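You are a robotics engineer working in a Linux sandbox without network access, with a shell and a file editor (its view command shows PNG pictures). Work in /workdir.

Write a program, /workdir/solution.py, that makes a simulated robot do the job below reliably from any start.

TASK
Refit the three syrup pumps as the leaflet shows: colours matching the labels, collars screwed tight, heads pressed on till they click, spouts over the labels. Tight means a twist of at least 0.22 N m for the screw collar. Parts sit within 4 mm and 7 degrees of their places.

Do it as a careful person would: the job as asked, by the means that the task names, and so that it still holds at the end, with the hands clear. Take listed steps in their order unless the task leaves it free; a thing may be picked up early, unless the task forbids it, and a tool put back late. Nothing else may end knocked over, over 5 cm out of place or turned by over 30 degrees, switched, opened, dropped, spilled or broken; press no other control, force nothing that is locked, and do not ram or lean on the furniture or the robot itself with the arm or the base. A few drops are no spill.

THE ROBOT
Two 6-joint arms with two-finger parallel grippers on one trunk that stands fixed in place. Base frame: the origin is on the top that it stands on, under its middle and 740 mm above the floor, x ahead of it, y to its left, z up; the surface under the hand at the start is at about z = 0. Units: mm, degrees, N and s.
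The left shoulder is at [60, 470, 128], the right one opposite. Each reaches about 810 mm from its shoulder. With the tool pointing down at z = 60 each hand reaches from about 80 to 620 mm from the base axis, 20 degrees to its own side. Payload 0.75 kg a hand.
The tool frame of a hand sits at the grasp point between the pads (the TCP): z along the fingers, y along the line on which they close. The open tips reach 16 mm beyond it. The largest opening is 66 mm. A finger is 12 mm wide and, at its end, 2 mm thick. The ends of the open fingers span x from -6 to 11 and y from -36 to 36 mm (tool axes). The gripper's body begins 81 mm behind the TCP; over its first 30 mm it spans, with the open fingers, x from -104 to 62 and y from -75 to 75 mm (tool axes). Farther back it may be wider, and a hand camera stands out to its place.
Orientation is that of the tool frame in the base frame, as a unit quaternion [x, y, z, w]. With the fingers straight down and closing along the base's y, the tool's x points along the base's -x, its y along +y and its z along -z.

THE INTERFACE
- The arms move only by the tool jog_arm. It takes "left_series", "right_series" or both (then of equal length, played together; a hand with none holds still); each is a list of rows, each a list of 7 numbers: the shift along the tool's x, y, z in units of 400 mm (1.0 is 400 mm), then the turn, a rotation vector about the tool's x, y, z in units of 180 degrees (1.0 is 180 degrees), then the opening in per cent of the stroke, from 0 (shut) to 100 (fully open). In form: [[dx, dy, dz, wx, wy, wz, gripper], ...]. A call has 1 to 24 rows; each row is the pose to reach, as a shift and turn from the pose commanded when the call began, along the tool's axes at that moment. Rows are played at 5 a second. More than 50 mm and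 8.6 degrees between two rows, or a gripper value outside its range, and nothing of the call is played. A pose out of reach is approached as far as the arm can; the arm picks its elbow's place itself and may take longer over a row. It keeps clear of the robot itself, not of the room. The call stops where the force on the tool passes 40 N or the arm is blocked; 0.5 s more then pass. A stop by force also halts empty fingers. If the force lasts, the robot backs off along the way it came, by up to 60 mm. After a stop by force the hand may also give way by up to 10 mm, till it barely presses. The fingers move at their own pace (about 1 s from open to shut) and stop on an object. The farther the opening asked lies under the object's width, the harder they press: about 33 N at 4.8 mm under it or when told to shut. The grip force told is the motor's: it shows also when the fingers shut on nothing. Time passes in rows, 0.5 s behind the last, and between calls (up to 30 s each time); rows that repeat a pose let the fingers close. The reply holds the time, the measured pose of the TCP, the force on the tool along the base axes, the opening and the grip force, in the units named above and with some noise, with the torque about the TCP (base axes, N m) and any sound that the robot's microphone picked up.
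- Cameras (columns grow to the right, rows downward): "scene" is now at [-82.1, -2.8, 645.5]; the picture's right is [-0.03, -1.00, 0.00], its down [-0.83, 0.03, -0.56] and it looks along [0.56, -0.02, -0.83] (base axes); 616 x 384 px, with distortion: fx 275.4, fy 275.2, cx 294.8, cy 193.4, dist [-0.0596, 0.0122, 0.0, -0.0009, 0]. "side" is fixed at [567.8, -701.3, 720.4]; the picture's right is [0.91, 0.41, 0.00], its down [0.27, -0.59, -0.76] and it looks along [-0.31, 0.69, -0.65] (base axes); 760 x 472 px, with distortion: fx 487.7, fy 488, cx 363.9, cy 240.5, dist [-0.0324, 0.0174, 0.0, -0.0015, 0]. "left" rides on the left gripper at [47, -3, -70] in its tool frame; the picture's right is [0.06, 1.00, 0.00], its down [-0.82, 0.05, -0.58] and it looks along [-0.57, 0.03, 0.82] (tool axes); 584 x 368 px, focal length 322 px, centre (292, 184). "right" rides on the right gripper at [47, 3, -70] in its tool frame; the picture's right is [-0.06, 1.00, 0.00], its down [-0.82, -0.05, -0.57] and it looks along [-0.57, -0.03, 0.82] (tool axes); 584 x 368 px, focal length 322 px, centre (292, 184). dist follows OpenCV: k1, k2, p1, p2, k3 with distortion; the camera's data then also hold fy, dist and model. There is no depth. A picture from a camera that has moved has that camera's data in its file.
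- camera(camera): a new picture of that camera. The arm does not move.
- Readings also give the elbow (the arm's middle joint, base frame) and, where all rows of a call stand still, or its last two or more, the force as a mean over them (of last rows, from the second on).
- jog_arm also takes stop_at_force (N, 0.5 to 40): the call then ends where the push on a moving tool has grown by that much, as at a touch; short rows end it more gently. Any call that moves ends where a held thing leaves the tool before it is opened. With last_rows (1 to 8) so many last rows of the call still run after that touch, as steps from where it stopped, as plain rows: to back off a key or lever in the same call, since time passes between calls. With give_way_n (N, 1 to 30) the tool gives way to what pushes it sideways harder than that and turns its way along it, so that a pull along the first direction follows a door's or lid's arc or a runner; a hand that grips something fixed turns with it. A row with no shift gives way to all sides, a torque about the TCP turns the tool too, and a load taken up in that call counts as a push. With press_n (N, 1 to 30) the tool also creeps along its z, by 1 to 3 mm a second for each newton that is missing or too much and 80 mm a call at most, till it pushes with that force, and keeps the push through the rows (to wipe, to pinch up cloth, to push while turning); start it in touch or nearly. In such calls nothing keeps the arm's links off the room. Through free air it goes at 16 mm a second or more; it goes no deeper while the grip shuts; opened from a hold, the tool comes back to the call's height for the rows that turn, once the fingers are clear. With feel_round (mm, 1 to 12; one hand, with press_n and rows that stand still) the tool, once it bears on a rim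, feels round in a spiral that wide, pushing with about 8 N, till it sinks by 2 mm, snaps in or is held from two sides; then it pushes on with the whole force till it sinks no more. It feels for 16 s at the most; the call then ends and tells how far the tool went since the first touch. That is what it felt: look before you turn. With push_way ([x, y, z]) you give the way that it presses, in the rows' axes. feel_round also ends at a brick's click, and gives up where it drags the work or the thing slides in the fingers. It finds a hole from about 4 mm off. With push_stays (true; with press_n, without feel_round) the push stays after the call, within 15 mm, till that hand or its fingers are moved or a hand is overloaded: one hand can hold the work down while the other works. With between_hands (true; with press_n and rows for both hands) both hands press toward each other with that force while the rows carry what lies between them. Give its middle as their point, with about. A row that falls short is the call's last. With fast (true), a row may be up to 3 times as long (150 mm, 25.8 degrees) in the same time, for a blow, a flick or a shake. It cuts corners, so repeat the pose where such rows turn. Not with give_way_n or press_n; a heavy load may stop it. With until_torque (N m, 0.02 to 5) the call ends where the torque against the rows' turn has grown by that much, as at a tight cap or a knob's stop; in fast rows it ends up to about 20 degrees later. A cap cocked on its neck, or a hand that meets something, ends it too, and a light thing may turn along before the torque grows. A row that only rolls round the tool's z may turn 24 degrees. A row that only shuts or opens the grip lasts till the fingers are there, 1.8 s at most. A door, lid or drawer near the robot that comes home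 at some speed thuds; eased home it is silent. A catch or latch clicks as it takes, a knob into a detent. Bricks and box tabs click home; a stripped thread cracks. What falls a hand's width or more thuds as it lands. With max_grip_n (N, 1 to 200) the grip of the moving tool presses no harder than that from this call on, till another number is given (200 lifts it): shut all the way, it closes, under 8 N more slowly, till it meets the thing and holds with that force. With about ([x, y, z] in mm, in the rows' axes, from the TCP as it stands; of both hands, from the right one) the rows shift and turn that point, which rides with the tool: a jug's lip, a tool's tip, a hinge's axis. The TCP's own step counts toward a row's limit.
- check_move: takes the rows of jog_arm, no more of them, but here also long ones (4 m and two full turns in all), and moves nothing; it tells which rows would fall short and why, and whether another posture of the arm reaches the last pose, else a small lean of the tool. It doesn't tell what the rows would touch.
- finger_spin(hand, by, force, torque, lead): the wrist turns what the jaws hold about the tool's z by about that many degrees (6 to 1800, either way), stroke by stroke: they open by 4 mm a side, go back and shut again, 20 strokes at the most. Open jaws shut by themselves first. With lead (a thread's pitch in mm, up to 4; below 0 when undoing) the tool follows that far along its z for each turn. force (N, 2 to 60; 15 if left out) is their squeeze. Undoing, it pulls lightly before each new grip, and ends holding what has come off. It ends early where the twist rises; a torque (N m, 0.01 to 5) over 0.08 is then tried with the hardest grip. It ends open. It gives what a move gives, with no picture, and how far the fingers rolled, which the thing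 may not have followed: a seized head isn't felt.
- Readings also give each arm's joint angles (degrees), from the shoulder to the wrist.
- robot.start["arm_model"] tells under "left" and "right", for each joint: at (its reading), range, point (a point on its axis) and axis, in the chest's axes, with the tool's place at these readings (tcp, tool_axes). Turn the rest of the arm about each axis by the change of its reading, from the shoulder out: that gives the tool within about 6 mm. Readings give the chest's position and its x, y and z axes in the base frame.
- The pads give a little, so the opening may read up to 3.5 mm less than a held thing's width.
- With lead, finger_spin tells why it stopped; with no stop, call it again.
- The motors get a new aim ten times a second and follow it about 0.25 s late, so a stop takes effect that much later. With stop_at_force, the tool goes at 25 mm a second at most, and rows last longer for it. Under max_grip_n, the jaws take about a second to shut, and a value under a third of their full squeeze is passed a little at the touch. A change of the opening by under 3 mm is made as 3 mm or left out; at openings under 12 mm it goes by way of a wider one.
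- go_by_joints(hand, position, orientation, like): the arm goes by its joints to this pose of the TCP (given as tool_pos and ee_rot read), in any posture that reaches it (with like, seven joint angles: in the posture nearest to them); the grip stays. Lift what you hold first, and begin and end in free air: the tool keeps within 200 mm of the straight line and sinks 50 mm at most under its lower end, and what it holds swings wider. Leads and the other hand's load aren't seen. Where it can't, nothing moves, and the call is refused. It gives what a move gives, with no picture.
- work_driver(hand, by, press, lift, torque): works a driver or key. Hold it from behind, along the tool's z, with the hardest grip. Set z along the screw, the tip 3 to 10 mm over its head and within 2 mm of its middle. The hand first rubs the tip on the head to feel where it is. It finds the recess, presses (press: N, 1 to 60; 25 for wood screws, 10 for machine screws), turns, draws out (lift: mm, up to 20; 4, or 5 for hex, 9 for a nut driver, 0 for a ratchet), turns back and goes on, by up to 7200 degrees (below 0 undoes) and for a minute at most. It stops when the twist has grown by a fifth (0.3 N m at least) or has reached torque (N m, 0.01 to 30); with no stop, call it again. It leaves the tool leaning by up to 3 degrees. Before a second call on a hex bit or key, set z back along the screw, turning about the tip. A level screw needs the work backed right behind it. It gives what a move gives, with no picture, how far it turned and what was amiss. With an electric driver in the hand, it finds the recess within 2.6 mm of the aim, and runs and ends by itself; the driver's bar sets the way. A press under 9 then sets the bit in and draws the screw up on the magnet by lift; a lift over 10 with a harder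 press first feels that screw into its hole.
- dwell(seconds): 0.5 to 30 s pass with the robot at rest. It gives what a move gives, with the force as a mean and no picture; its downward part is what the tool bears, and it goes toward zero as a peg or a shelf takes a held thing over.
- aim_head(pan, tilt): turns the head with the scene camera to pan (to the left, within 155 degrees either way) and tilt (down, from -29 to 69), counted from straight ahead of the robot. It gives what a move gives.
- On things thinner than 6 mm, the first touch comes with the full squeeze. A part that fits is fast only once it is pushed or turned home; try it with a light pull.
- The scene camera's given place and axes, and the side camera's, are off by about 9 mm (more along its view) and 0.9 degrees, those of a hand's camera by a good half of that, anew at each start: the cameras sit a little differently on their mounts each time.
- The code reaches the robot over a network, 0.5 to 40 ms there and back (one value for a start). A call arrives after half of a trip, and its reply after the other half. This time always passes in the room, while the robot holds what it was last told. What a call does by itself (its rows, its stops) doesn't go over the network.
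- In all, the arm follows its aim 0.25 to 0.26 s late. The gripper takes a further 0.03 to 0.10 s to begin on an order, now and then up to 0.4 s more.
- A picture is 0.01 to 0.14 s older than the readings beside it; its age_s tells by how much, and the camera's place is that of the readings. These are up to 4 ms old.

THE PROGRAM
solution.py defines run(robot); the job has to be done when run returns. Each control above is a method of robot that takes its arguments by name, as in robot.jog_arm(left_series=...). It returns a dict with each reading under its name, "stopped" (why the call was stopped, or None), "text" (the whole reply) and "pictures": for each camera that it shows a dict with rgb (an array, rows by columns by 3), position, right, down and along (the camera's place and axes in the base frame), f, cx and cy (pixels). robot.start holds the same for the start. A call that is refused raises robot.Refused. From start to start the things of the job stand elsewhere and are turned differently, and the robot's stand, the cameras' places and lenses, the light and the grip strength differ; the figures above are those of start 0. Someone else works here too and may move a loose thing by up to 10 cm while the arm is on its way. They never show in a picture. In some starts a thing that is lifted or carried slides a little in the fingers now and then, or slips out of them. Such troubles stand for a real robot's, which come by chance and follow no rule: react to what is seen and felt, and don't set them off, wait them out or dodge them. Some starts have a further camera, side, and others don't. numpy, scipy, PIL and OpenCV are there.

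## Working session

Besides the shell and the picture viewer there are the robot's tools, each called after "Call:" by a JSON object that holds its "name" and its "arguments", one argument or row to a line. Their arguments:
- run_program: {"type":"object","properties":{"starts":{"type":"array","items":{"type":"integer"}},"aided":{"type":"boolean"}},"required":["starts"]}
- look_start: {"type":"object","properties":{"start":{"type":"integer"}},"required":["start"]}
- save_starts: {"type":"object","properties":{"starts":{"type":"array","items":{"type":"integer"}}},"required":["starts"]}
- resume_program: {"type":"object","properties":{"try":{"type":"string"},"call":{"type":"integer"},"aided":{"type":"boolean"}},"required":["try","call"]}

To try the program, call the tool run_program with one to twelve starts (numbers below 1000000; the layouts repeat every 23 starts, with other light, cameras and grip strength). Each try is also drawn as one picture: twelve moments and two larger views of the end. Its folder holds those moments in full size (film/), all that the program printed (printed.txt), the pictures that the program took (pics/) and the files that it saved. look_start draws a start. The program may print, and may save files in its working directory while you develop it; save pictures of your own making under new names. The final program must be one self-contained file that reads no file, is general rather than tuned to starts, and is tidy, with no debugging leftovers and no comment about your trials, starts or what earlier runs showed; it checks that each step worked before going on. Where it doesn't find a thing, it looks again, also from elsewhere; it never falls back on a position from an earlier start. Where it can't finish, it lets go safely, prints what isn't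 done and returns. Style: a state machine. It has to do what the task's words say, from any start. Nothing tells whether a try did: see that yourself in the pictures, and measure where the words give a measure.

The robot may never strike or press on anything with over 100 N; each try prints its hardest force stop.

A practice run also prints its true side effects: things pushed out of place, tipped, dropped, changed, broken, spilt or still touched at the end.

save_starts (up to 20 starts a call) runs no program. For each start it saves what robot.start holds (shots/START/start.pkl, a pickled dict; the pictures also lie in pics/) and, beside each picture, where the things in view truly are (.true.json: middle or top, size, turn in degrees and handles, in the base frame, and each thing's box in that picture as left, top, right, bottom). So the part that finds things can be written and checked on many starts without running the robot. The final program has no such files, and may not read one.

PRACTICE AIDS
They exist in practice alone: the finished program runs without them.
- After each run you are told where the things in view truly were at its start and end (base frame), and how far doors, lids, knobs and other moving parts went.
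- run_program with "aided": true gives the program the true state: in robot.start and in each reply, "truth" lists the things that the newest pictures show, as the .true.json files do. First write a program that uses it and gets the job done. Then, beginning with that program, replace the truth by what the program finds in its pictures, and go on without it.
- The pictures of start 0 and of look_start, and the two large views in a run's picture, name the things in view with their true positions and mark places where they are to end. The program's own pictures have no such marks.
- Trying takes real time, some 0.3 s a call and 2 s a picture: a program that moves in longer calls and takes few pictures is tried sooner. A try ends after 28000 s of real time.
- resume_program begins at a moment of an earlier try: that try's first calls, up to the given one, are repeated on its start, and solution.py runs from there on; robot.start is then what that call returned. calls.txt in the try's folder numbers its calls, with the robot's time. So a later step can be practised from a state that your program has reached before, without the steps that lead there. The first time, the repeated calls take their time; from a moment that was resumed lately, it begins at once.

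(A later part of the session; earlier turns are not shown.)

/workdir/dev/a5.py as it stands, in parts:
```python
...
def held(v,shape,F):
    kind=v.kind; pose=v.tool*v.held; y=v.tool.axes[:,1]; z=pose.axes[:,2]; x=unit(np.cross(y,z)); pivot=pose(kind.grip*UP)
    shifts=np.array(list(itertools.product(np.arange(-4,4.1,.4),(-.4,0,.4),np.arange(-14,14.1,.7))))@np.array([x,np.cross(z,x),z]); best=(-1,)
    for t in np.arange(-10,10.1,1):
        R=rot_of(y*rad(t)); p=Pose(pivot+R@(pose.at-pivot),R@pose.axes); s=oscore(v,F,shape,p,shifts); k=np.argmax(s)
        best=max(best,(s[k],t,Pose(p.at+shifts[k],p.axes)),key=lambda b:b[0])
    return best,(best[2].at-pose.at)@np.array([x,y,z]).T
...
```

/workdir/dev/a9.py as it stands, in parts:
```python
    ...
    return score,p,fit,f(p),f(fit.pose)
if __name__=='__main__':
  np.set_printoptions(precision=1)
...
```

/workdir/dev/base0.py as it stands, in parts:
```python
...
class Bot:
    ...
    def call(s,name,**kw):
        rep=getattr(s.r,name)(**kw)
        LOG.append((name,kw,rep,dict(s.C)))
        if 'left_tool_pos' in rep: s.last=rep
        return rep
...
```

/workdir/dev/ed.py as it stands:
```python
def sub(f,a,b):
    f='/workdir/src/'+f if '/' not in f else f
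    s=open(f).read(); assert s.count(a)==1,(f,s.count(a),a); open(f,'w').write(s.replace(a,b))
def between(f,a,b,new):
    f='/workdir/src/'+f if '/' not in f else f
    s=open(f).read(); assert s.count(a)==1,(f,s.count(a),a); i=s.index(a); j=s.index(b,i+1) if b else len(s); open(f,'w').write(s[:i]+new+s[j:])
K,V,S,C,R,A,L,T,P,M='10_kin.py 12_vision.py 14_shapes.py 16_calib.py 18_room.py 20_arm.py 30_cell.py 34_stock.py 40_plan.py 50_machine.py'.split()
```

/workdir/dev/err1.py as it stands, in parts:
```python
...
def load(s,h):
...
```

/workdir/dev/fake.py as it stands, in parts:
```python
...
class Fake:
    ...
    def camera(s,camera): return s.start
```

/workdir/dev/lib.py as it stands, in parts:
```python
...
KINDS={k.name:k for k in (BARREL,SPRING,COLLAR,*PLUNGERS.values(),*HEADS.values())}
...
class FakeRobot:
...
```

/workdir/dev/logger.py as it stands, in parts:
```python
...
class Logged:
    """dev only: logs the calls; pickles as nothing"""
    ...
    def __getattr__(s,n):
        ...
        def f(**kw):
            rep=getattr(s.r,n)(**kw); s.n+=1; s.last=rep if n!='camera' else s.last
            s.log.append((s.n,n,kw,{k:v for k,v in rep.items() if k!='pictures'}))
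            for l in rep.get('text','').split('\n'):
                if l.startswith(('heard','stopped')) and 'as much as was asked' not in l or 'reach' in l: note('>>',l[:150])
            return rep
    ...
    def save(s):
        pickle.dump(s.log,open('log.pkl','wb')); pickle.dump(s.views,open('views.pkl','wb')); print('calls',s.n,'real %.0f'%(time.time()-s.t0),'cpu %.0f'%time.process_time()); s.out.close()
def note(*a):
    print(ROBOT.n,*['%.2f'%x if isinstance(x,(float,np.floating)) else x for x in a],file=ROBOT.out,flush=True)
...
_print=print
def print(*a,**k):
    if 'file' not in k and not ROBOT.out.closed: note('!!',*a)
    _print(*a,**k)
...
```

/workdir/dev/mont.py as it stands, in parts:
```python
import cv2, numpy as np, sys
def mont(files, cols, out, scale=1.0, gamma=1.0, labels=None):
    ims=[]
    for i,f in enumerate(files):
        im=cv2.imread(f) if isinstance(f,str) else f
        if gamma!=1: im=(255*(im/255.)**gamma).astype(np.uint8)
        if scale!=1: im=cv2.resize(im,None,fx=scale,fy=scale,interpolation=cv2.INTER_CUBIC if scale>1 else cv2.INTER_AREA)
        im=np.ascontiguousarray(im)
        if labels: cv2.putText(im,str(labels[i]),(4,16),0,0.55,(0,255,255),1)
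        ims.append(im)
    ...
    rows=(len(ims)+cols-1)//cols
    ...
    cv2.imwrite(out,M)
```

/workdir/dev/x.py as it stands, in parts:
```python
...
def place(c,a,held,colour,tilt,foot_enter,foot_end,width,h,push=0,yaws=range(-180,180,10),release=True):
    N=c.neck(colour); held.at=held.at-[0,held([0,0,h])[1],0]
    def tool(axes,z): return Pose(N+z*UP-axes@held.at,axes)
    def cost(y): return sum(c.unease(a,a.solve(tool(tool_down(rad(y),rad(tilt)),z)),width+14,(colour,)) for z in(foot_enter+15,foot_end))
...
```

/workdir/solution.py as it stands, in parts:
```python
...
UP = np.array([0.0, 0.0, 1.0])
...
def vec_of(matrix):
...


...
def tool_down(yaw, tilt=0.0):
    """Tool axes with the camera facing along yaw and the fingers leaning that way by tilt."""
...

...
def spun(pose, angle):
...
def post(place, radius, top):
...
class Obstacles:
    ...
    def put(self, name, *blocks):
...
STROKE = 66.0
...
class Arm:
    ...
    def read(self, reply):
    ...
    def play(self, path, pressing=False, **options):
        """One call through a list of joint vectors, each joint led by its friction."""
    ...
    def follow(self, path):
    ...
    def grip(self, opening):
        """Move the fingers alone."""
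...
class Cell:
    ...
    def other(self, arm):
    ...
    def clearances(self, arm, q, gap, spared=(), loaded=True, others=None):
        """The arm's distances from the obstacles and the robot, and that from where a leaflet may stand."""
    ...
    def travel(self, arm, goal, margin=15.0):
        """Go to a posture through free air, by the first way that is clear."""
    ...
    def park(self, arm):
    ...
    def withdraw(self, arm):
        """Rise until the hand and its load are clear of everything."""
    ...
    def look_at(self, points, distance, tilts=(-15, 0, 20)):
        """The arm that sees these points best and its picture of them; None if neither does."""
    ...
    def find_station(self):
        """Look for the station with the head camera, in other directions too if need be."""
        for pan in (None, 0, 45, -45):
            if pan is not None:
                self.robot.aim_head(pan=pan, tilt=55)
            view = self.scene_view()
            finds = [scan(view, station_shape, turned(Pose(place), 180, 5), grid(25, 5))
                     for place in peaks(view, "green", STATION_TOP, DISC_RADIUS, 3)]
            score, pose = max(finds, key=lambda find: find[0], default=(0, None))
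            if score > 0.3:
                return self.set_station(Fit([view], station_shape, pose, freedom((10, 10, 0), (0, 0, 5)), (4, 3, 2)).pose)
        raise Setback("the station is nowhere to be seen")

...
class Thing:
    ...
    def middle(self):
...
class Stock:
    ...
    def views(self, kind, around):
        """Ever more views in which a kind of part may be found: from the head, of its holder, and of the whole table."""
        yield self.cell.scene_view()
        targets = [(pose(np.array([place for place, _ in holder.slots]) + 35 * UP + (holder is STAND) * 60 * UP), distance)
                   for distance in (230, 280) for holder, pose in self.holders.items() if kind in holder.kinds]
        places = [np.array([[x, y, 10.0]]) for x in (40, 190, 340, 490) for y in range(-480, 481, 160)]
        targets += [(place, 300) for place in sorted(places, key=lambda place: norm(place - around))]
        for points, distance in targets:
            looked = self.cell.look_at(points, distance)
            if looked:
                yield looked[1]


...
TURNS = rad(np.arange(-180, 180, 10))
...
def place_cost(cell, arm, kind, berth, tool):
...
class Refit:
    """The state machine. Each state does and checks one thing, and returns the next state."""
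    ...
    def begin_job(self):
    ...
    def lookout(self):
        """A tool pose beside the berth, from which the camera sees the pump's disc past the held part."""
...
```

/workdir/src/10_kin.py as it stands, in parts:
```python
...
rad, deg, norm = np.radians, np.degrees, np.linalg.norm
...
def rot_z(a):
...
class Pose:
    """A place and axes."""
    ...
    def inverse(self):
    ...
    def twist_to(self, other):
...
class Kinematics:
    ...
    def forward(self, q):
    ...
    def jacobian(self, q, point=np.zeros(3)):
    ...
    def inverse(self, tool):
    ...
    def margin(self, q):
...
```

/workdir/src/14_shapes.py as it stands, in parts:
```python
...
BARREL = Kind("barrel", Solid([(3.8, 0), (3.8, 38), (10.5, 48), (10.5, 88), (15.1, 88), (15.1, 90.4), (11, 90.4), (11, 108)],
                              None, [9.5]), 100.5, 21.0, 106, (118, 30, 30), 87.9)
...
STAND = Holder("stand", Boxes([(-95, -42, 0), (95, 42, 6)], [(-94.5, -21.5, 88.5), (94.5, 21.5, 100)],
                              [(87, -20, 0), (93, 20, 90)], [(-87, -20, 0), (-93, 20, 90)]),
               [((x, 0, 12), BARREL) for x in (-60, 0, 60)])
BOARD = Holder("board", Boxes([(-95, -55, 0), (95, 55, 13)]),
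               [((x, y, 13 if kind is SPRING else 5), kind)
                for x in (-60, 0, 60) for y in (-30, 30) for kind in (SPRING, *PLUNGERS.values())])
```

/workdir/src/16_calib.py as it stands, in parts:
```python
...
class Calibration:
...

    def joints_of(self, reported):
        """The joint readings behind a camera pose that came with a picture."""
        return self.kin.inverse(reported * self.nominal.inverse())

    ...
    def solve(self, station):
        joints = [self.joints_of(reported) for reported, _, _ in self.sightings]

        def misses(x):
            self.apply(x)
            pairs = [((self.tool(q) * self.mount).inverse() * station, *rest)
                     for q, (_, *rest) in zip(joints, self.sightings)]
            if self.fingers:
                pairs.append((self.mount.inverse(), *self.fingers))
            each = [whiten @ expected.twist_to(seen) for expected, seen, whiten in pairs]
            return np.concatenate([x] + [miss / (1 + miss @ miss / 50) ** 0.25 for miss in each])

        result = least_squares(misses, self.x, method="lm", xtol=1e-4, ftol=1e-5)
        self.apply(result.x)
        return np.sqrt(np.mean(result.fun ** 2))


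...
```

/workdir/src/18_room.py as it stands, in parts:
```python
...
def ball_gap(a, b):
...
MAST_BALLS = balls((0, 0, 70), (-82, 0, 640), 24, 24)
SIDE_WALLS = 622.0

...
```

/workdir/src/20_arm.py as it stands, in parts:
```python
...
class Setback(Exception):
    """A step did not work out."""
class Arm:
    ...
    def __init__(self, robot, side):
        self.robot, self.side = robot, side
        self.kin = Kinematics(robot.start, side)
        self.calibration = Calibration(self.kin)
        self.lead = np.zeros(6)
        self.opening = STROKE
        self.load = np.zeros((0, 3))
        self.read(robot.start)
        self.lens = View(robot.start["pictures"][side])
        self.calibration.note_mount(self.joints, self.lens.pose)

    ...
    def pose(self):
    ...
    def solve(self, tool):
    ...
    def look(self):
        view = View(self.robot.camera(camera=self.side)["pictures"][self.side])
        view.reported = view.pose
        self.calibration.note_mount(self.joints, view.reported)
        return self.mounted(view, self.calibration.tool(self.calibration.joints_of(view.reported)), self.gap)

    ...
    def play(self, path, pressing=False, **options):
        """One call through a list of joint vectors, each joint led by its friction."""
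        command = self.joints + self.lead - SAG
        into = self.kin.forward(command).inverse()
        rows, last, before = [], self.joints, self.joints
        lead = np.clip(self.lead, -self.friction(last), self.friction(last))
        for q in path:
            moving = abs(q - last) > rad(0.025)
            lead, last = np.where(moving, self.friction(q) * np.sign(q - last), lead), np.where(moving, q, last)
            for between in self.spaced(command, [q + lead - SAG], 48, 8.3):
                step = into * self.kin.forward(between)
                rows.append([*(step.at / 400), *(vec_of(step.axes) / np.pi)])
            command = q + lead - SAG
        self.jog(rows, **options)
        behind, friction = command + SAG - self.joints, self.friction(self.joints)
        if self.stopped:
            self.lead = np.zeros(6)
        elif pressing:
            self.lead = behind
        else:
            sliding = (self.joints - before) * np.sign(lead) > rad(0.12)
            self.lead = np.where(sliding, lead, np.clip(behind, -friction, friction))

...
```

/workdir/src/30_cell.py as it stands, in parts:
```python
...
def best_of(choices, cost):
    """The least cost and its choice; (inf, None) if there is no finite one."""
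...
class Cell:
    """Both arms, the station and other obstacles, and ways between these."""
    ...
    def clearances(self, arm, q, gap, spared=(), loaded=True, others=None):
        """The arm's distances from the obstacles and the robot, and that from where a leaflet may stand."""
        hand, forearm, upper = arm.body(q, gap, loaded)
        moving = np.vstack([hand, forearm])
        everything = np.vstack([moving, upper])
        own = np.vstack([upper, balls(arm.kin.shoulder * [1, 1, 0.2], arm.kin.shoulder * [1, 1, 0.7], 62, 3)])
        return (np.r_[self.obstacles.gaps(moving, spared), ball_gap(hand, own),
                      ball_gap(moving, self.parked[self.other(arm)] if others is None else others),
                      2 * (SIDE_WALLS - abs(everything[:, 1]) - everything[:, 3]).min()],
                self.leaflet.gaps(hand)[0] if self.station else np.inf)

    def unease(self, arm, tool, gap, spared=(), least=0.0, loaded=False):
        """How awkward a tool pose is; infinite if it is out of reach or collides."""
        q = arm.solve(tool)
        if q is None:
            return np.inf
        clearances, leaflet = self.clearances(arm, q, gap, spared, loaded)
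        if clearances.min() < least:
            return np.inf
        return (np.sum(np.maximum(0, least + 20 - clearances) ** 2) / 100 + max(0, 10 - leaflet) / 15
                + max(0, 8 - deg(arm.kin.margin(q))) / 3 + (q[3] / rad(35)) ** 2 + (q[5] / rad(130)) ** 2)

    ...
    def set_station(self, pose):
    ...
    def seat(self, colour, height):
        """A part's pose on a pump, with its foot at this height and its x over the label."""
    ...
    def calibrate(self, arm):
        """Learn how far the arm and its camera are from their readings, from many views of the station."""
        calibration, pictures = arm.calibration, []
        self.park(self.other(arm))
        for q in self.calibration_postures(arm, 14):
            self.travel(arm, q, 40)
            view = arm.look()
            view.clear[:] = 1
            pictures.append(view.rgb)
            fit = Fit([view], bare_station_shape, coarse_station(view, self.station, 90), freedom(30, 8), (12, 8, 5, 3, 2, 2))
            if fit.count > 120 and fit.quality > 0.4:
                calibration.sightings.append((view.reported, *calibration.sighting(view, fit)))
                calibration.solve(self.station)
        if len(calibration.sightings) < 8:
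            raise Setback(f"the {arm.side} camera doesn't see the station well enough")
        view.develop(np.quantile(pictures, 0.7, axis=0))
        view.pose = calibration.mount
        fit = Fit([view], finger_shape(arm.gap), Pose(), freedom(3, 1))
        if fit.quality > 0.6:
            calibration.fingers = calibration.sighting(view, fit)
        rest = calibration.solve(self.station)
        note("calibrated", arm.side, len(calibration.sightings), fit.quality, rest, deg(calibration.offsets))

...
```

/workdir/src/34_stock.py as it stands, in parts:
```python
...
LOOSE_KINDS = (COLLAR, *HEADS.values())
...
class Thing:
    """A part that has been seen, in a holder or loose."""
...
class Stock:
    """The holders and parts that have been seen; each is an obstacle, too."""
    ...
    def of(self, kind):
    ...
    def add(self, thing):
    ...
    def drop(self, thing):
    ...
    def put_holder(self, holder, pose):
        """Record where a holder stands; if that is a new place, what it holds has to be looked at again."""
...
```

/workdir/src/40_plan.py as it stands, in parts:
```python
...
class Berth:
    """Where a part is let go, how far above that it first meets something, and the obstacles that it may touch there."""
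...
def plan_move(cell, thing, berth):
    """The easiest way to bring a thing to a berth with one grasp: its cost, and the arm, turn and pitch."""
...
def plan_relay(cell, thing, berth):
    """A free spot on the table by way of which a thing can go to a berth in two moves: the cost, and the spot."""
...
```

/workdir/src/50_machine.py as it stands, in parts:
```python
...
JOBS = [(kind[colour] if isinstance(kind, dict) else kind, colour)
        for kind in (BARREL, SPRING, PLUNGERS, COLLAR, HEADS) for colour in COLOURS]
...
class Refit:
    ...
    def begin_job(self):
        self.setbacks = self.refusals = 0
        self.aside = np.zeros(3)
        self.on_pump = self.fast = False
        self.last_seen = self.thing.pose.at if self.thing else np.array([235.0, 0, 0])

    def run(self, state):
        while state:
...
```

```bash
cd /workdir/dev; cat > e1.py <<'EOF'
from ed import *
sub(R,"SIDE_WALLS = 622.0","SIDE_WALLS = 593.0")
between(C,"    def joints_of(","    def tool(",'''    def joints_of(self, reported, joints):
        """The joint readings, refined by the camera pose that came with a picture."""
        weights = np.repeat([1.0, 200.0], 3)
        jac = weights[:, None] * self.kin.jacobian(joints)
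        miss = weights * self.kin.forward(joints).twist_to(reported * self.nominal.inverse())
        return joints + np.linalg.solve(jac.T @ jac + 100 * np.eye(6), jac.T @ miss)

''')
sub(C,"joints = [self.joints_of(reported) for reported, _, _ in self.sightings]","joints = [self.joints_of(reported, joints) for reported, joints, _, _ in self.sightings]")
sub(C,"for q, (_, *rest) in zip(joints, self.sightings)]","for q, (_, _, *rest) in zip(joints, self.sightings)]")
sub(A,"self.calibration.joints_of(view.reported))","self.calibration.joints_of(view.reported, self.joints))")
sub(L,"calibration.sightings.append((view.reported, *calibration","calibration.sightings.append((view.reported, arm.joints, *calibration")
sub(A,'''        self.load = np.zeros((0, 3))
''','''        self.load = np.zeros((0, 3))
        self.shunned = []       # postures that have not worked out
''')
sub(A,'''            if self.stopped:
                raise Setback(f"the {self.side} arm was stopped: {self.stopped}")
''','''            if "left the tool" in self.text:
                raise Setback(f"the {self.side} hand lost its load")
            if self.stopped or "out of reach" in self.text:
                self.shunned += [self.joints, path[-1]]
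                raise Setback(f"the {self.side} arm didn't get there: {self.stopped or 'out of reach'}")
''')
sub(L,"arm.kin.shoulder * [1, 1, 0.7], 62, 3)","arm.kin.shoulder * [1, 1, 0.7], 62, 3)")
sub(L,"ball_gap(hand, own),","ball_gap(hand, own) - 30,")
sub(L,'''                + max(0, 8 - deg(arm.kin.margin(q))) / 3 + (q[3] / rad(35)) ** 2 + (q[5] / rad(130)) ** 2)''',
'''                + max(0, 8 - deg(arm.kin.margin(q))) / 3 + max(0, 45 - deg(q[2])) / 10
                + (q[3] / rad(35)) ** 2 + (q[5] / rad(130)) ** 2
                + sum(4 * np.exp(-(norm(q - shunned) / rad(30)) ** 2) for shunned in arm.shunned))''')
sub(M,'''        self.on_pump = self.fast = False
        self.last_seen =''','''        self.on_pump = self.fast = False
        for arm in self.cell.arms:
            arm.shunned = []
        self.last_seen =''')
EOF
python3 e1.py; cat > q1.py <<'EOF'
from lib import *
import sys
LAY=pickle.load(open('lay.pkl','rb'))
def world(i):
    r=FakeRobot(i); cell=Cell(r); st={20:(185,50),21:(235,50),22:(165,0)}.get(i%23,(235,0))
    cell.set_station(Pose([*st,0],rot_z(np.pi*(i%23==22)))); s=Stock(cell)
    for t in LAY[i%23]:
        n=t['name']; c=np.array(t['centre']); f=t['foot_top_z'][0]
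        if 'stand' in n: s.put_holder(STAND,Pose(c*[1,1,0],rot_z(rad(t['yaw']))))
        k=KINDS.get(n.replace('pump ','').replace('screw ',''))
        if k:
            ax=rot_z(rad(t['yaw']+(-90 if k.shape.spout else 0))); p=Pose([c[0],c[1],f],ax)
            if k.shape.spout: p.at-=ax[:,0]*18
            s.add(Thing(k,p,STAND if k is BARREL else None if f<1 else BOARD))
    sp=[t for t in s.things if t.holder is BOARD]
    yaw=[t['yaw'] for t in LAY[i%23] if 'spring' in t['name']][0]
    s.put_holder(BOARD,Pose(np.mean([t.pose.at for t in sp],0)*[1,1,0],rot_z(rad(yaw))))
    return cell,s
if __name__=='__main__':
  for i in map(int,sys.argv[1:]):
    cell,s=world(i); out=[]
    for kind,colour in JOBS:
        b=Berth(cell.seat(colour,kind.release),kind.entry-kind.release,(colour,))
        plans={t:plan_move(cell,t,b) for t in s.of(kind)}
        if not plans: out.append('none'); continue
        c,t=best_of(plans,lambda t:plans[t][0]); t=t or next(iter(plans))
        if c>25 and kind in LOOSE_KINDS: out.append('R%.0f'%plan_relay(cell,t,b)[0])
        else: out.append('%.0f/%s%.0f'%(c,plans[t][1][0].side[0],deg(plans[t][1][2])) if plans[t][1] else 'INF')
        s.drop(t); cell.fitted[colour].append(kind); cell.set_station(cell.station)
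    print(i,*out,flush=True)
EOF
time (python3 q1.py 0 1 2 3 4 5 6 7 8 9 10 11 > /tmp/a & python3 q1.py 12 13 14 15 16 17 18 19 20 21 22 >/tmp/b; wait); cat /tmp/a /tmp/b
```

```text
0 2/l0 2/l5 5/l25 0/l0 0/l0 0/r10 0/l0 0/l5 5/l20 3/r25 1/r0 2/r0 9/r25 2/r5 1/r0
1 2/l0 3/l10 6/l25 0/l0 0/l0 1/l20 0/l0 0/l5 2/l20 3/l30 0/r5 7/r25 11/r25 2/r5 1/r0
2 2/l0 2/l5 5/l25 0/l0 0/l0 1/l20 2/l10 0/l5 5/l20 3/r20 0/r5 7/r25 6/r25 1/r5 7/r10
3 0/l0 1/l10 4/l25 0/l0 0/l0 1/l20 0/l0 0/l5 2/l20 0/l5 0/r5 4/r10 5/r25 2/r5 0/r0
4 2/l0 2/l5 4/l25 0/l0 0/l5 4/l20 3/l10 0/l5 6/l20 4/l20 0/r5 3/r10 8/r25 1/r5 1/r0
5 2/l0 2/l5 4/l25 0/l0 0/l0 2/l20 3/l10 0/l0 5/l20 1/l10 0/r5 3/r10 6/r25 1/r5 0/r0
6 0/l0 0/l5 2/l25 0/l0 0/l0 3/l20 2/l10 0/l5 6/l20 3/r20 0/r5 4/r15 7/r25 2/r5 14/r10
7 0/l0 1/l10 5/l25 0/l0 2/l0 5/l20 4/l15 0/l5 6/l25 1/l10 0/r5 6/r20 10/r25 4/r5 0/r0
8 2/l0 2/l5 4/l25 0/l0 0/l0 2/l20 2/l10 0/l5 6/l20 3/r20 4/r15 8/r20 5/r25 2/r5 5/r10
9 2/l0 2/l5 5/l25 0/l0 0/l0 5/l20 3/l10 0/l5 6/l20 2/l25 2/r10 5/r20 8/r25 4/r10 0/r0
10 0/l0 0/l5 2/l25 0/l0 0/l0 3/l20 4/l15 3/l10 6/l20 3/l30 2/r10 6/r20 10/r25 1/r10 0/r0
11 2/l0 2/l5 6/l25 0/l0 0/l0 4/l20 4/l15 2/l0 5/l20 3/r20 2/r0 3/r10 5/r25 2/r10 1/r0
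12 2/l0 2/l10 4/l25 0/l0 0/l0 4/l20 3/l10 0/l5 6/l20 3/l20 0/r5 3/r10 7/r25 1/r5 0/r0
13 2/l0 3/l10 6/l25 0/l0 0/l0 1/l20 0/l0 0/l5 3/l20 0/l5 2/r5 4/r10 R4 10/r10 12/r10
14 2/l0 3/l10 7/l25 0/l0 1/l5 5/l20 0/l0 0/l5 5/l20 4/r20 2/r5 4/r10 12/r25 1/r5 0/r0
15 2/l0 2/l5 4/l25 0/l0 0/l0 3/l20 0/l0 0/l5 5/l20 0/l5 0/r5 5/r15 22/r40 2/r10 1/r0
16 2/l0 2/l5 5/l25 0/l0 0/l0 1/l20 0/l0 0/l5 2/l20 0/l10 0/r5 7/r25 7/r25 1/r5 1/r0
17 2/l0 2/l5 4/l25 0/l0 0/l0 2/l20 2/l10 0/l5 5/l20 0/l5 0/r5 5/r0 6/r25 2/r5 0/r0
18 1/l5 3/l15 5/l25 0/l0 0/l0 1/l20 0/l0 0/l5 2/l20 4/l30 0/r5 5/r20 5/r25 9/r10 1/r0
19 2/l0 2/l5 4/l25 0/l0 0/l0 1/l20 0/l0 0/l5 5/l20 3/r20 1/r5 5/r20 16/r25 11/r10 1/r0
20 2/l0 3/l5 5/l15 0/l0 0/l0 5/l15 0/l0 0/l0 3/l10 4/l25 1/r10 4/r10 19/r35 3/r15 6/r25
21 2/l0 2/l0 2/l15 0/l0 0/l0 0/l10 2/l10 0/l5 5/l15 4/l25 3/r15 6/r20 R2 5/l15 1/r0
22 0/r0 0/r5 6/r20 0/r0 0/r0 2/r15 0/r0 0/r0 1/r20 2/l20 0/l0 0/l0 22/l25 1/l5 7/l10
real	1m16.691s
user	2m30.460s
sys	0m0.139s
```

```bash
cd /workdir/dev; cat > d1.py <<'EOF'


class Dropper(Refit):
    def choose(self):
        if not hasattr(self,'drops'):
            self.drops=[]; self.rng=np.random.default_rng(int(self.robot.start['left_tool_pos'][0]*10)%1000)
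            cell=self.cell; arm=cell.arms[1]; Q=[]
            for _ in range(900):
                if len(Q)>=70: break
                r=self.rng
                b=r.uniform(-10,80); d=r.uniform(130,260); p=arm.kin.shoulder*[1,1,0]+rot_z(rad(b))[:,0]*d+UP*r.uniform(15,90)
                tool=Pose(p,tool_down(rad(r.uniform(-180,180)),rad(r.uniform(0,35)))); q=arm.kin.inverse(tool)
                if q is None or arm.kin.margin(q)<rad(3): continue
                c=cell.clearances(arm,q,46)[0]
                if not (-40<c[-3]<40 or q[2]>rad(148)): continue
                into=arm.kin.forward(arm.joints).inverse(); rows=[]
                for s in (0.5,0.8,1):
                    st=into*arm.kin.forward(arm.joints+(q-arm.joints)*s); rows.append([*(st.at/400),*(vec_of(st.axes)/np.pi),70])
                try: t=self.robot.check_move(right_series=np.array(rows).tolist())['text']
                except self.robot.Refused as e: t='REF '+str(e)
                Q.append((q,c[-3],t))
            pickle.dump(Q,open('checks.pkl','wb'))
            self.jobs=[j for k in range(3) for j in JOBS[k::3]]
        if not self.jobs: return self.finish
        return Refit.choose(self)
    def carry(self):
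        arm,berth=self.arm,self.berth(); r=self.rng
        _, self.spin = best_of([0.0] if self.kind.shape.spout else TURNS, lambda spin: place_cost(self.cell, arm, self.kind, berth, spun(berth.pose, spin) * self.held.inverse()))
        old=arm.follow; got=[]; tool=self.lookout(); self.cell.park(self.cell.other(arm)); arm.follow=got.append
        try: self.cell.travel(arm,arm.solve(tool))
        finally: del arm.follow
        path=got[0]; k=int(r.integers(1,len(path)+1)); 
        if k>14: arm.follow(path[:k-10]); path=path[k-10:]; k=10
        path=path[:k+2]
        def jog(rows,**o):
            rows=[[*row,0 if i<k-1 else 100*(self.kind.width+8)/STROKE] for i,row in enumerate(np.array(rows,float).tolist())]
            arm.read(self.robot.jog_arm(**{arm.side+'_series':rows},**o))
        arm.jog=jog; arm.play(path+path[-1:]*3); del arm.jog
        at=(arm.calibration.tool(path[min(k,len(path)-1)])*self.held).at
        self.held,arm.load=None,arm.load[:0]; arm.opening=STROKE; arm.grip(STROKE)
        kind=self.kind; name=kind.name.split()[-1]; col=kind.name.split()[0] if ' ' in kind.name else ''
        rec=dict(kind=kind.name,at=at,n=[],truth=None); self.drops.append(rec)
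        def find(tr):
            c=[t for t in tr if name in t['name'] and col in t['name'] and not any(norm(np.array(t['centre'])-o)<12 for o in others)]
            return min(c,key=lambda t:norm(np.array(t['centre'][:2])-at[:2]),default=None)
        others=[t.middle() for t in self.stock.things if t.kind is kind]+[np.array(d['truth']['centre']) for d in self.drops if d['truth'] and d['kind']==kind.name]
        ROBOT.tag='drop'
        try:
            self.cell.withdraw(arm)
            l=self.cell.look_at(np.array([[*at[:2],10.]]),300); t=None
            if l: rec['n'].append(ROBOT.n); t=find(ROBOT.truth)
            if t is None:
                for c in('side','scene'):
                    try: t=t or find(self.robot.camera(camera=c)['truth'])
                    except Exception as e: pass
            rec['truth']=t
            if t:
                c=np.array(t['centre'],float); self.cell.obstacles.put(len(self.drops),post(c,max(t['size'])/2,t['foot_top_z'][1]))
                for dist,tilts in((200,(0,)),(170,(30,)),(170,(-20,))):
                    if self.cell.look_at(c[None],dist,tilts): rec['n'].append(ROBOT.n)
                    for a in self.cell.arms: a.shunned+=[a.joints]*2
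                rec['truth']=find(ROBOT.truth) or t
        except Setback as e: print('drop',e)
        _print('DROP',kind.name,at,t and (rec['truth']['centre'],rec['truth']['tilt'],rec['truth']['foot_top_z']))
        pickle.dump(self.drops,open('drops.pkl','wb'))
        self.jobs.pop(0); self.begin_job()
        return self.choose
    def give_up(self):
        _print('skip',self.kind.name); self.jobs.pop(0); self.begin_job(); return self.choose
    def search(self):
        for k,view in enumerate(self.stock.views(self.kind,self.last_seen)):
            self.stock.note(view)
            if self.stock.of(self.kind): return self.choose
            if k>2: return self.give_up
def enter(m,state):
    ROBOT.tag=state.__name__; ROBOT.job=m.jobs and (m.kind.name,m.colour); note('==',ROBOT.tag)
Refit0=Refit
def run(robot):
    global ROBOT
    ROBOT=robot=Logged(robot)
    try: m=robot.machine=Dropper(robot); m.run(m.prepare)
    except Exception: traceback.print_exc()
    finally: robot.save()
EOF
python3 - <<'EOF'
from ed import *
sub('/workdir/dev/logger.py',"s.last=rep if n!='camera' else s.last","s.last=rep if n!='camera' else s.last; s.truth=rep.get('truth') or []")
sub(L,"ball_gap(hand, own) - 30,","ball_gap(hand, own) - 38,")
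sub(T,"if score > 0.3:\n                self.add(thing)","if score > 0.5:\n                self.add(thing)")
sub(T,"""            looked = self.cell.look_at(points, distance)
            if looked:
                yield looked[1]""","""            looked = self.cell.look_at(points, distance)
            if looked:
                yield looked[1]""")
EOF
cd ..; grep -h slots runs/01[89]*/notes.txt | cut -c1-200 | head -30; cat build.sh; ./build.sh dev/logger.py dev/d1.py; python3 -c "import ast;ast.parse(open('solution.py').read())"
```

```text
70 slots [('barrel', 0.98), ('barrel', 0.99), ('barrel', 0.98)]
70 slots [(None, 0.0), (None, 0.0), (None, 0.0), (None, 0.0), (None, 0.0), (None, 0.0)]
127 slots [(None, 0.0), (None, 0.0), (None, 0.0)]
127 slots [('spring', 0.52), ('green plunger', 0.79), ('spring', 0.87), ('orange plunger', 0.81), ('spring', 0.48), ('pink plunger', 0.78)]
244 slots [(None, 0.0), (None, 0.0), (None, 0.0)]
244 slots [('spring', 0.27), ('green plunger', 0.78), ('spring', 0.13), (None, 0.0), ('spring', 0.14), (None, 0.0)]
251 slots [(None, 0.0), (None, 0.0), (None, 0.0)]
251 slots [('spring', 0.62), ('green plunger', 0.85), ('spring', 0.28), ('orange plunger', 0.72), ('spring', 0.24), ('pink plunger', 0.78)]
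68 slots [('barrel', 0.58), ('barrel', 0.98), ('barrel', 0.99)]
68 slots [(None, 0.0), (None, 0.0), (None, 0.0), (None, 0.0), (None, 0.0), (None, 0.0)]
149 slots [('barrel', 0.04), ('barrel', 0.01), (None, 0.0)]
149 slots [('pink plunger', 0.99), ('spring', 0.8), ('orange plunger', 0.66), ('spring', 0.71), ('green plunger', 0.85), ('spring', 0.76)]
201 slots [('barrel', 0.04), (None, 0.0), (None, 0.0)]
201 slots [('spring', 0.06), ('green plunger', 0.83), ('spring', 0.09), ('orange plunger', 0.67), ('spring', 0.07), ('pink plunger', 0.98)]
203 slots [('pink plunger', 0.87), ('spring', 0.06), ('orange plunger', 0.7), ('spring', 0.1), ('green plunger', 0.87), ('spring', 0.05)]
205 slots [('barrel', 0.03), ('barrel', 0.0), (None, 0.0)]
205 slots [('spring', 0.19), ('green plunger', 0.84), ('spring', 0.29), (None, 0.0), ('spring', 0.28), (None, 0.0)]
207 slots [('pink plunger', 1.0), ('spring', 0.15), ('orange plunger', 0.92), ('spring', 0.19), ('green plunger', 0.92), ('spring', 0.1)]
209 slots [(None, 0.0), (None, 0.0), (None, 0.0)]
209 slots [(None, 0.0), ('spring', 0.36), (None, 0.0), (None, 0.0), (None, 0.0), (None, 0.0)]
211 slots [(None, 0.0), (None, 0.0), (None, 0.0)]
211 slots [(None, 0.0), (None, 0.0), (None, 0.0), (None, 0.0), (None, 0.0), ('spring', 0.11)]
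217 slots [(None, 0.0), (None, 0.0), (None, 0.0)]
217 slots [('pink plunger', 0.77), ('spring', 0.01), ('spring', 0.82), ('spring', 0.25), ('green plunger', 0.86), ('spring', 0.2)]
73 slots [(None, 0.0), (None, 0.0), ('barrel', 0.01)]
79 slots [('pink plunger', 0.95), ('spring', 0.41), ('orange plunger', 0.92), ('spring', 0.76), ('green plunger', 0.95), ('spring', 0.93)]
79 slots [(None, 0.0), (None, 0.0), (None, 0.0)]
83 slots [(None, 0.0), (None, 0.0), (None, 0.0), (None, 0.0), (None, 0.0), (None, 0.0)]
83 slots [(None, 0.0), (None, 0.0), ('barrel', 0.01)]
89 slots [(None, 0.0), (None, 0.0), (None, 0.0), (None, 0.0), (None, 0.0), (None, 0.0)]
#!/bin/bash
cd /workdir; cat src/*.py "$@" > solution.py; python3 -m py_compile solution.py && rm -rf __pycache__
```

```bash
cd /workdir; sed -i 's/if score > 0.5:/if score > 0.4:/' src/34_stock.py; ./build.sh dev/logger.py dev/d1.py
```

```text
(no output)
```

Call:
{"name": "run_program", "arguments": {
  "starts": [4,5,7,8],
  "aided": true
}}

```text
start 4: the program ran to its end; ended at 568 s after 418 calls; force stops 0; side effects: none; picture: runs/020_start4/film.png
truly, at the start (base frame, mm): pump barrel middle [341.0, 394.0, 66.0], turned -80.0 degrees; pump spring middle [188.0, 318.0, 33.0], turned -87.0 degrees; orange plunger middle [131.0, 255.0, 31.0], turned -87.0 degrees; pump barrel middle [351.0, 335.0, 66.0], turned -80.0 degrees; pump spring middle [191.0, 258.0, 33.0], turned -87.0 degrees; green plunger middle [134.0, 195.0, 31.0], turned -87.0 degrees; pump barrel middle [362.0, 276.0, 66.0], turned -80.0 degrees; pump spring middle [194.0, 199.0, 33.0], turned -87.0 degrees; pink plunger middle [128.0, 315.0, 31.0], turned -87.0 degrees; screw collar middle [140.0, -133.0, 18.0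], turned 120.0 degrees; orange pump head middle [324.0, -402.0, 12.0], turned -84.0 degrees; screw collar middle [103.0, -253.0, 18.0], turned 96.0 degrees; green pump head middle [278.0, -221.0, 12.0], turned -82.0 degrees; screw collar middle [189.0, -245.0, 18.0], turned 116.0 degrees; pink pump head middle [213.0, -327.0, 12.0], turned -36.0 degrees; drying stand middle [351.0, 335.0, 50.0], turned -80.0 degrees
truly, at the end (base frame, mm): pump barrel middle [305.0, 69.0, 11.0], turned -178.0 degrees; pump spring middle [203.0, 16.0, 120.0], turned 19.0 degrees; orange plunger middle [168.0, 95.0, 7.0], turned 5.0 degrees; pump barrel middle [255.0, 305.0, 11.0], turned -37.0 degrees; pump spring middle [210.0, 122.0, 120.0], turned -66.0 degrees; green plunger middle [139.0, 128.0, 7.0], turned -69.0 degrees; pump barrel middle [341.0, 78.0, 11.0], turned -27.0 degrees; pump spring middle [193.0, 152.0, 20.0], turned -74.0 degrees; pink plunger middle [259.0, 163.0, 7.0], turned 122.0 degrees; screw collar middle [141.0, -142.0, 18.0], turned 123.0 degrees; orange pump head middle [364.0, 21.0, 12.0], turned 16.0 degrees; screw collar middle [341.0, -139.0, 18.0], turned -146.0 degrees; green pump head middle [101.0, -31.0, 10.0], turned 115.0 degrees; screw collar middle [248.0, -184.0, 20.0], turned -174.0 degrees; pink pump head middle [309.0, -207.0, 12.0], turned -46.0 degrees; drying stand middle [350.0, 337.0, 50.0], turned -79.0 degrees
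DROP barrel [318.4 224.2 163.3] ([255.0, 305.0, 11.0], 83, [-15.0, 38.0])
DROP spring [179.8 104.4 170.5] ([193.0, 152.0, 20.0], 0, [0.0, 40.0])
DROP orange plunger [161.4 144.6 118.7] ([168.0, 95.0, 7.0], 94, [-5.0, 19.0])
DROP collar [ 248.  -116.2  165.9] ([247.0, -184.0, 21.0], 90, [-5.0, 47.0])
DROP orange head [309.7 -23.6 154.2] ([364.0, 21.0, 12.0], 180, [0.0, 24.0])
DROP barrel [335.7 195.8 132.1] ([341.0, 78.0, 11.0], 83, [-14.0, 37.0])
DROP spring [197.2  58.8 168.2] ([210.0, 122.0, 120.0], 0, [100.0, 140.0])
DROP green plunger [153.8  73.6 128.9] ([139.0, 128.0, 7.0], 94, [-6.0, 20.0])
DROP collar [ 178.3 -146.9  138.7] ([140.0, -133.0, 18.0], 0, [0.0, 36.0])
DROP green head [182.8 -46.5 250. ] ([101.0, -31.0, 10.0], 84, [-12.0, 32.0])
DROP barrel [267.3  77.  148.9] ([305.0, 69.0, 11.0], 83, [-15.0, 38.0])
DROP spring [168.5 -35.9 180. ] ([203.0, 16.0, 120.0], 0, [100.0, 140.0])
DROP pink plunger [195.4 153.1 184. ] ([259.0, 163.0, 7.0], 94, [-5.0, 19.0])
approach: the collar isn't where it was
DROP collar [ 295.3 -157.5  195.8] ([341.0, -139.0, 18.0], 180, [0.0, 36.0])
DROP pink head [ 251.9 -202.8  105. ] ([309.0, -207.0, 12.0], 180, [0.0, 24.0])
All three pumps are refitted.
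calls 418 real 313 cpu 27

start 5: the program ran to its end; ended at 758 s after 519 calls; force stops 0; side effects: none; picture: runs/020_start5/film.png
truly, at the start (base frame, mm): pump barrel middle [416.0, 374.0, 66.0], turned -111.0 degrees; pump spring middle [243.0, 349.0, 33.0], turned -100.0 degrees; orange plunger middle [173.0, 300.0, 31.0], turned -100.0 degrees; pump barrel middle [394.0, 318.0, 66.0], turned -111.0 degrees; pump spring middle [232.0, 290.0, 33.0], turned -100.0 degrees; green plunger middle [162.0, 241.0, 31.0], turned -100.0 degrees; pump barrel middle [372.0, 263.0, 66.0], turned -111.0 degrees; pump spring middle [221.0, 231.0, 33.0], turned -100.0 degrees; pink plunger middle [183.0, 359.0, 31.0], turned -100.0 degrees; screw collar middle [116.0, -108.0, 18.0], turned 116.0 degrees; orange pump head middle [254.0, -399.0, 12.0], turned -94.0 degrees; screw collar middle [210.0, -246.0, 18.0], turned 92.0 degrees; green pump head middle [327.0, -204.0, 12.0], turned -95.0 degrees; screw collar middle [82.0, -258.0, 18.0], turned 100.0 degrees; pink pump head middle [243.0, -324.0, 12.0], turned -70.0 degrees; drying stand middle [394.0, 318.0, 50.0], turned -111.0 degrees
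truly, at the end (base frame, mm): pump barrel middle [415.0, 374.0, 66.0], turned -112.0 degrees; pump spring middle [205.0, -3.0, 120.0], turned -138.0 degrees; orange plunger middle [171.0, 302.0, 31.0], turned -79.0 degrees; pump barrel middle [318.0, 340.0, 13.0], turned 113.0 degrees; pump spring middle [235.0, 279.0, 33.0], turned -97.0 degrees; green plunger middle [151.0, 29.0, 7.0], turned -86.0 degrees; pump barrel middle [97.0, -24.0, 11.0], turned 98.0 degrees; pump spring middle [222.0, -34.0, 107.0], turned -152.0 degrees; pink plunger middle [264.0, 309.0, 16.0], turned -51.0 degrees; screw collar middle [81.0, -145.0, 20.0], turned 123.0 degrees; orange pump head middle [288.0, -334.0, 10.0], turned 124.0 degrees; screw collar middle [130.0, -263.0, 18.0], turned 93.0 degrees; green pump head middle [264.0, -88.0, 116.0], turned -84.0 degrees; screw collar middle [161.0, -82.0, 18.0], turned -57.0 degrees; pink pump head middle [243.0, -324.0, 12.0], turned -70.0 degrees; drying stand middle [393.0, 318.0, 50.0], turned -112.0 degrees
DROP barrel [352.6 261.7 149.4] ([319.0, 331.0, 13.0], 86, [-5.0, 32.0])
DROP spring [239.8 205.6 101.3] ([237.0, 277.0, 33.0], 0, [13.0, 53.0])
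DROP orange plunger [191.8 285.2  62.6] ([173.0, 301.0, 31.0], 0, [5.0, 57.0])
DROP collar [117.1 -83.8  80.5] ([117.0, -109.0, 18.0], 0, [0.0, 36.0])
DROP orange head [ 318.7 -336.5   80.1] ([288.0, -334.0, 10.0], 84, [-12.0, 32.0])
DROP barrel [171.2   9.8 137. ] ([97.0, -24.0, 11.0], 83, [-17.0, 38.0])
DROP spring [181.4 -18.1 157. ] ([205.0, -3.0, 120.0], 0, [100.0, 140.0])
DROP green plunger [171.2   9.8 182. ] ([151.0, 29.0, 7.0], 94, [-6.0, 20.0])
DROP collar [163.1 -62.4 150.3] ([161.0, -82.0, 18.0], 0, [0.0, 36.0])
DROP green head [230.4 -43.4 216.8] ([264.0, -88.0, 116.0], 10, [98.0, 134.0])
choose: no grasp for the barrel
choose: no grasp for the barrel
choose: no grasp for the barrel
choose: no grasp for the barrel
choose: no grasp for the barrel
choose: no grasp for the barrel
choose: no grasp for the barrel
choose: no grasp for the barrel
choose: no grasp for the barrel
choose: no grasp for the barrel
skip barrel
DROP spring [171.2 -80.1 157. ] ([222.0, -34.0, 107.0], 90, [98.0, 117.0])
DROP pink plunger [271.1 229.5 133.8] ([264.0, 309.0, 16.0], 71, [-1.0, 32.0])
approach: the collar isn't where it was
approach: the collar isn't where it was
DROP collar [ 147.4 -100.3  184.2] ([81.0, -145.0, 20.0], 112, [-10.0, 51.0])
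choose: no grasp for the pink head
choose: no grasp for the pink head
approach: the pink head needs another grasp
approach: the pink head needs another grasp
approach: the pink head needs another grasp
choose: no grasp for the pink head
choose: no grasp for the pink head
choose: no grasp for the pink head
choose: no grasp for the pink head
choose: no grasp for the pink head
skip pink head
All three pumps are refitted.
calls 519 real 445 cpu 78

start 7: the program ran to its end; ended at 569 s after 419 calls; force stops 0; side effects: none; picture: runs/020_start7/film.png
truly, at the start (base frame, mm): pump barrel middle [442.0, 313.0, 66.0], turned -84.0 degrees; pump spring middle [167.0, 346.0, 33.0], turned -73.0 degrees; orange plunger middle [127.0, 272.0, 31.0], turned -73.0 degrees; pump barrel middle [448.0, 253.0, 66.0], turned -84.0 degrees; pump spring middle [184.0, 289.0, 33.0], turned -73.0 degrees; green plunger middle [144.0, 214.0, 31.0], turned -73.0 degrees; pump barrel middle [454.0, 194.0, 66.0], turned -84.0 degrees; pump spring middle [201.0, 232.0, 33.0], turned -73.0 degrees; pink plunger middle [110.0, 329.0, 31.0], turned -73.0 degrees; screw collar middle [119.0, -117.0, 18.0], turned 100.0 degrees; orange pump head middle [386.0, -331.0, 12.0], turned -149.0 degrees; screw collar middle [191.0, -233.0, 18.0], turned 102.0 degrees; green pump head middle [357.0, -96.0, 12.0], turned -120.0 degrees; screw collar middle [91.0, -315.0, 18.0], turned 62.0 degrees; pink pump head middle [194.0, -338.0, 12.0], turned -72.0 degrees; syrup station middle [235.0, 0.0, 59.0], turned -90.0 degrees
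truly, at the end (base frame, mm): pump barrel middle [271.0, 167.0, 11.0], turned -96.0 degrees; pump spring middle [348.0, 91.0, 14.0], turned 132.0 degrees; orange plunger middle [171.0, 248.0, 20.0], turned -19.0 degrees; pump barrel middle [380.0, 83.0, 11.0], turned 11.0 degrees; pump spring middle [292.0, 150.0, 7.0], turned -83.0 degrees; green plunger middle [159.0, 165.0, 26.0], turned -62.0 degrees; pump barrel middle [323.0, 68.0, 11.0], turned -16.0 degrees; pump spring middle [248.0, 277.0, 7.0], turned -24.0 degrees; pink plunger middle [291.0, 199.0, 7.0], turned -64.0 degrees; screw collar middle [119.0, -117.0, 18.0], turned 100.0 degrees; orange pump head middle [345.0, -269.0, 10.0], turned -103.0 degrees; screw collar middle [418.0, 68.0, 20.0], turned -149.0 degrees; green pump head middle [111.0, -77.0, 10.0], turned 141.0 degrees; screw collar middle [209.0, -232.0, 21.0], turned 3.0 degrees; pink pump head middle [287.0, -268.0, 10.0], turned 11.0 degrees; drying stand middle [448.0, 254.0, 50.0], turned -85.0 degrees
DROP barrel [325.4 173.2 152.1] ([270.0, 174.0, 11.0], 83, [-12.0, 34.0])
DROP spring [275.5 140.2 207. ] ([248.0, 276.0, 7.0], 90, [0.0, 14.0])
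DROP orange plunger [156.2 190.2 119.8] ([172.0, 247.0, 20.0], 94, [8.0, 32.0])
DROP collar [245.6 -43.9 212.1] ([119.0, -117.0, 18.0], 0, [0.0, 36.0])
DROP orange head [ 391.  -203.3  132.6] ([345.0, -269.0, 10.0], 84, [-12.0, 32.0])
DROP barrel [319.3 111.5 170.1] ([375.0, 83.0, 11.0], 83, [-15.0, 37.0])
DROP spring [263.6 120.4 139. ] ([292.0, 151.0, 7.0], 90, [-2.0, 17.0])
DROP green plunger [201.1 131.4 153.8] ([159.0, 165.0, 26.0], 0, [0.0, 52.0])
DROP collar [ 226.  -120.3  170. ] ([209.0, -232.0, 21.0], 90, [-6.0, 48.0])
DROP green head [155.8  -8.2 234.5] ([111.0, -77.0, 10.0], 84, [-12.0, 32.0])
DROP barrel [364.4  93.4 128.4] ([319.0, 70.0, 11.0], 83, [-12.0, 35.0])
DROP spring [278.   35.3 172.7] ([348.0, 91.0, 14.0], 113, [-2.0, 31.0])
DROP pink plunger [218.1 181.3 129.5] ([291.0, 199.0, 7.0], 94, [-5.0, 19.0])
approach: the collar isn't where it was
choose: no grasp for the collar
choose: no grasp for the collar
choose: no grasp for the collar
choose: no grasp for the collar
choose: no grasp for the collar
choose: no grasp for the collar
choose: no grasp for the collar
choose: no grasp for the collar
choose: no grasp for the collar
skip collar
DROP pink head [ 230.9 -252.6   88.5] ([287.0, -268.0, 10.0], 84, [-12.0, 32.0])
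All three pumps are refitted.
calls 419 real 329 cpu 42

start 8: the program ran to its end; ended at 624 s after 443 calls; force stops 0; side effects: none; picture: runs/020_start8/film.png
truly, at the start (base frame, mm): pump barrel middle [427.0, 316.0, 66.0], turned -124.0 degrees; pump spring middle [234.0, 376.0, 33.0], turned -80.0 degrees; orange plunger middle [185.0, 307.0, 31.0], turned -80.0 degrees; pump barrel middle [394.0, 266.0, 66.0], turned -124.0 degrees; pump spring middle [244.0, 317.0, 33.0], turned -80.0 degrees; green plunger middle [195.0, 248.0, 31.0], turned -80.0 degrees; pump barrel middle [361.0, 216.0, 66.0], turned -124.0 degrees; pump spring middle [254.0, 258.0, 33.0], turned -80.0 degrees; pink plunger middle [175.0, 366.0, 31.0], turned -80.0 degrees; screw collar middle [212.0, -213.0, 18.0], turned 122.0 degrees; orange pump head middle [350.0, -371.0, 12.0], turned -114.0 degrees; screw collar middle [78.0, -271.0, 18.0], turned 58.0 degrees; green pump head middle [353.0, -152.0, 12.0], turned -67.0 degrees; screw collar middle [181.0, -419.0, 18.0], turned 111.0 degrees; pink pump head middle [378.0, -219.0, 12.0], turned -78.0 degrees; drying stand middle [394.0, 266.0, 50.0], turned -124.0 degrees
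truly, at the end (base frame, mm): pump barrel middle [427.0, 317.0, 66.0], turned -110.0 degrees; pump spring middle [285.0, 280.0, 20.0], turned -168.0 degrees; orange plunger middle [215.0, 300.0, 20.0], turned -1.0 degrees; pump barrel middle [315.0, -49.0, 11.0], turned 46.0 degrees; pump spring middle [266.0, 283.0, 20.0], turned -29.0 degrees; green plunger middle [244.0, 133.0, 126.0], turned -63.0 degrees; pump barrel middle [305.0, 130.0, 11.0], turned 177.0 degrees; pump spring middle [-44.0, 320.0, 7.0], turned -108.0 degrees; pink plunger middle [216.0, 73.0, 107.0], turned 14.0 degrees; screw collar middle [242.0, -301.0, 18.0], turned 126.0 degrees; orange pump head middle [466.0, -360.0, 10.0], turned 116.0 degrees; screw collar middle [156.0, -27.0, 18.0], turned 136.0 degrees; green pump head middle [165.0, 85.0, 12.0], turned -21.0 degrees; screw collar middle [330.0, -215.0, 18.0], turned -4.0 degrees; pink pump head middle [488.0, -240.0, 12.0], turned -17.0 degrees; drying stand middle [393.0, 267.0, 50.0], turned -124.0 degrees
DROP barrel [328.4 216.5 152. ] ([361.0, 42.0, 11.0], 83, [-14.0, 37.0])
DROP spring [256.7 191.3 116.2] ([269.0, 281.0, 20.0], 90, [10.0, 31.0])
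DROP orange plunger [207.  192.6 136.1] ([217.0, 299.0, 20.0], 94, [8.0, 32.0])
approach: the collar isn't where it was
approach: the collar isn't where it was
DROP collar [145.   39.4 187.9] ([158.0, -21.0, 18.0], 0, [0.0, 36.0])
DROP orange head [ 404.7 -270.7   77.4] ([466.0, -360.0, 10.0], 84, [-12.0, 32.0])
DROP barrel [412.7 256.9 126.4] ([428.0, 317.0, 66.0], 0, [12.0, 120.0])
DROP spring [294.1 228.8 127. ] ([285.0, 280.0, 20.0], 180, [0.0, 40.0])
DROP green plunger [266.3  79.8 156.7] ([244.0, 133.0, 126.0], 0, [100.0, 152.0])
approach: the right arm didn't get there: out of reach
DROP collar [ 274.2 -279.    96.6] ([242.0, -301.0, 18.0], 0, [0.0, 36.0])
DROP green head [174.3  27.3 200. ] ([165.0, 85.0, 12.0], 180, [0.0, 24.0])
DROP barrel [262.7  55.6 150.2] ([305.0, 130.0, 11.0], 83, [-16.0, 38.0])
drop the left arm didn't get there: out of reach
DROP spring [188.4 178.5 239.8] ([-44.0, 320.0, 7.0], 90, [-3.0, 18.0])
DROP pink plunger [182.1 -25.2 160.9] ([216.0, 73.0, 107.0], 94, [94.0, 120.0])
DROP collar [ 253.7 -116.4  159.7] ([330.0, -215.0, 18.0], 180, [0.0, 36.0])
DROP pink head [ 263.3 -152.5  160.3] ([488.0, -240.0, 12.0], 180, [0.0, 24.0])
All three pumps are refitted.
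calls 443 real 334 cpu 27
```

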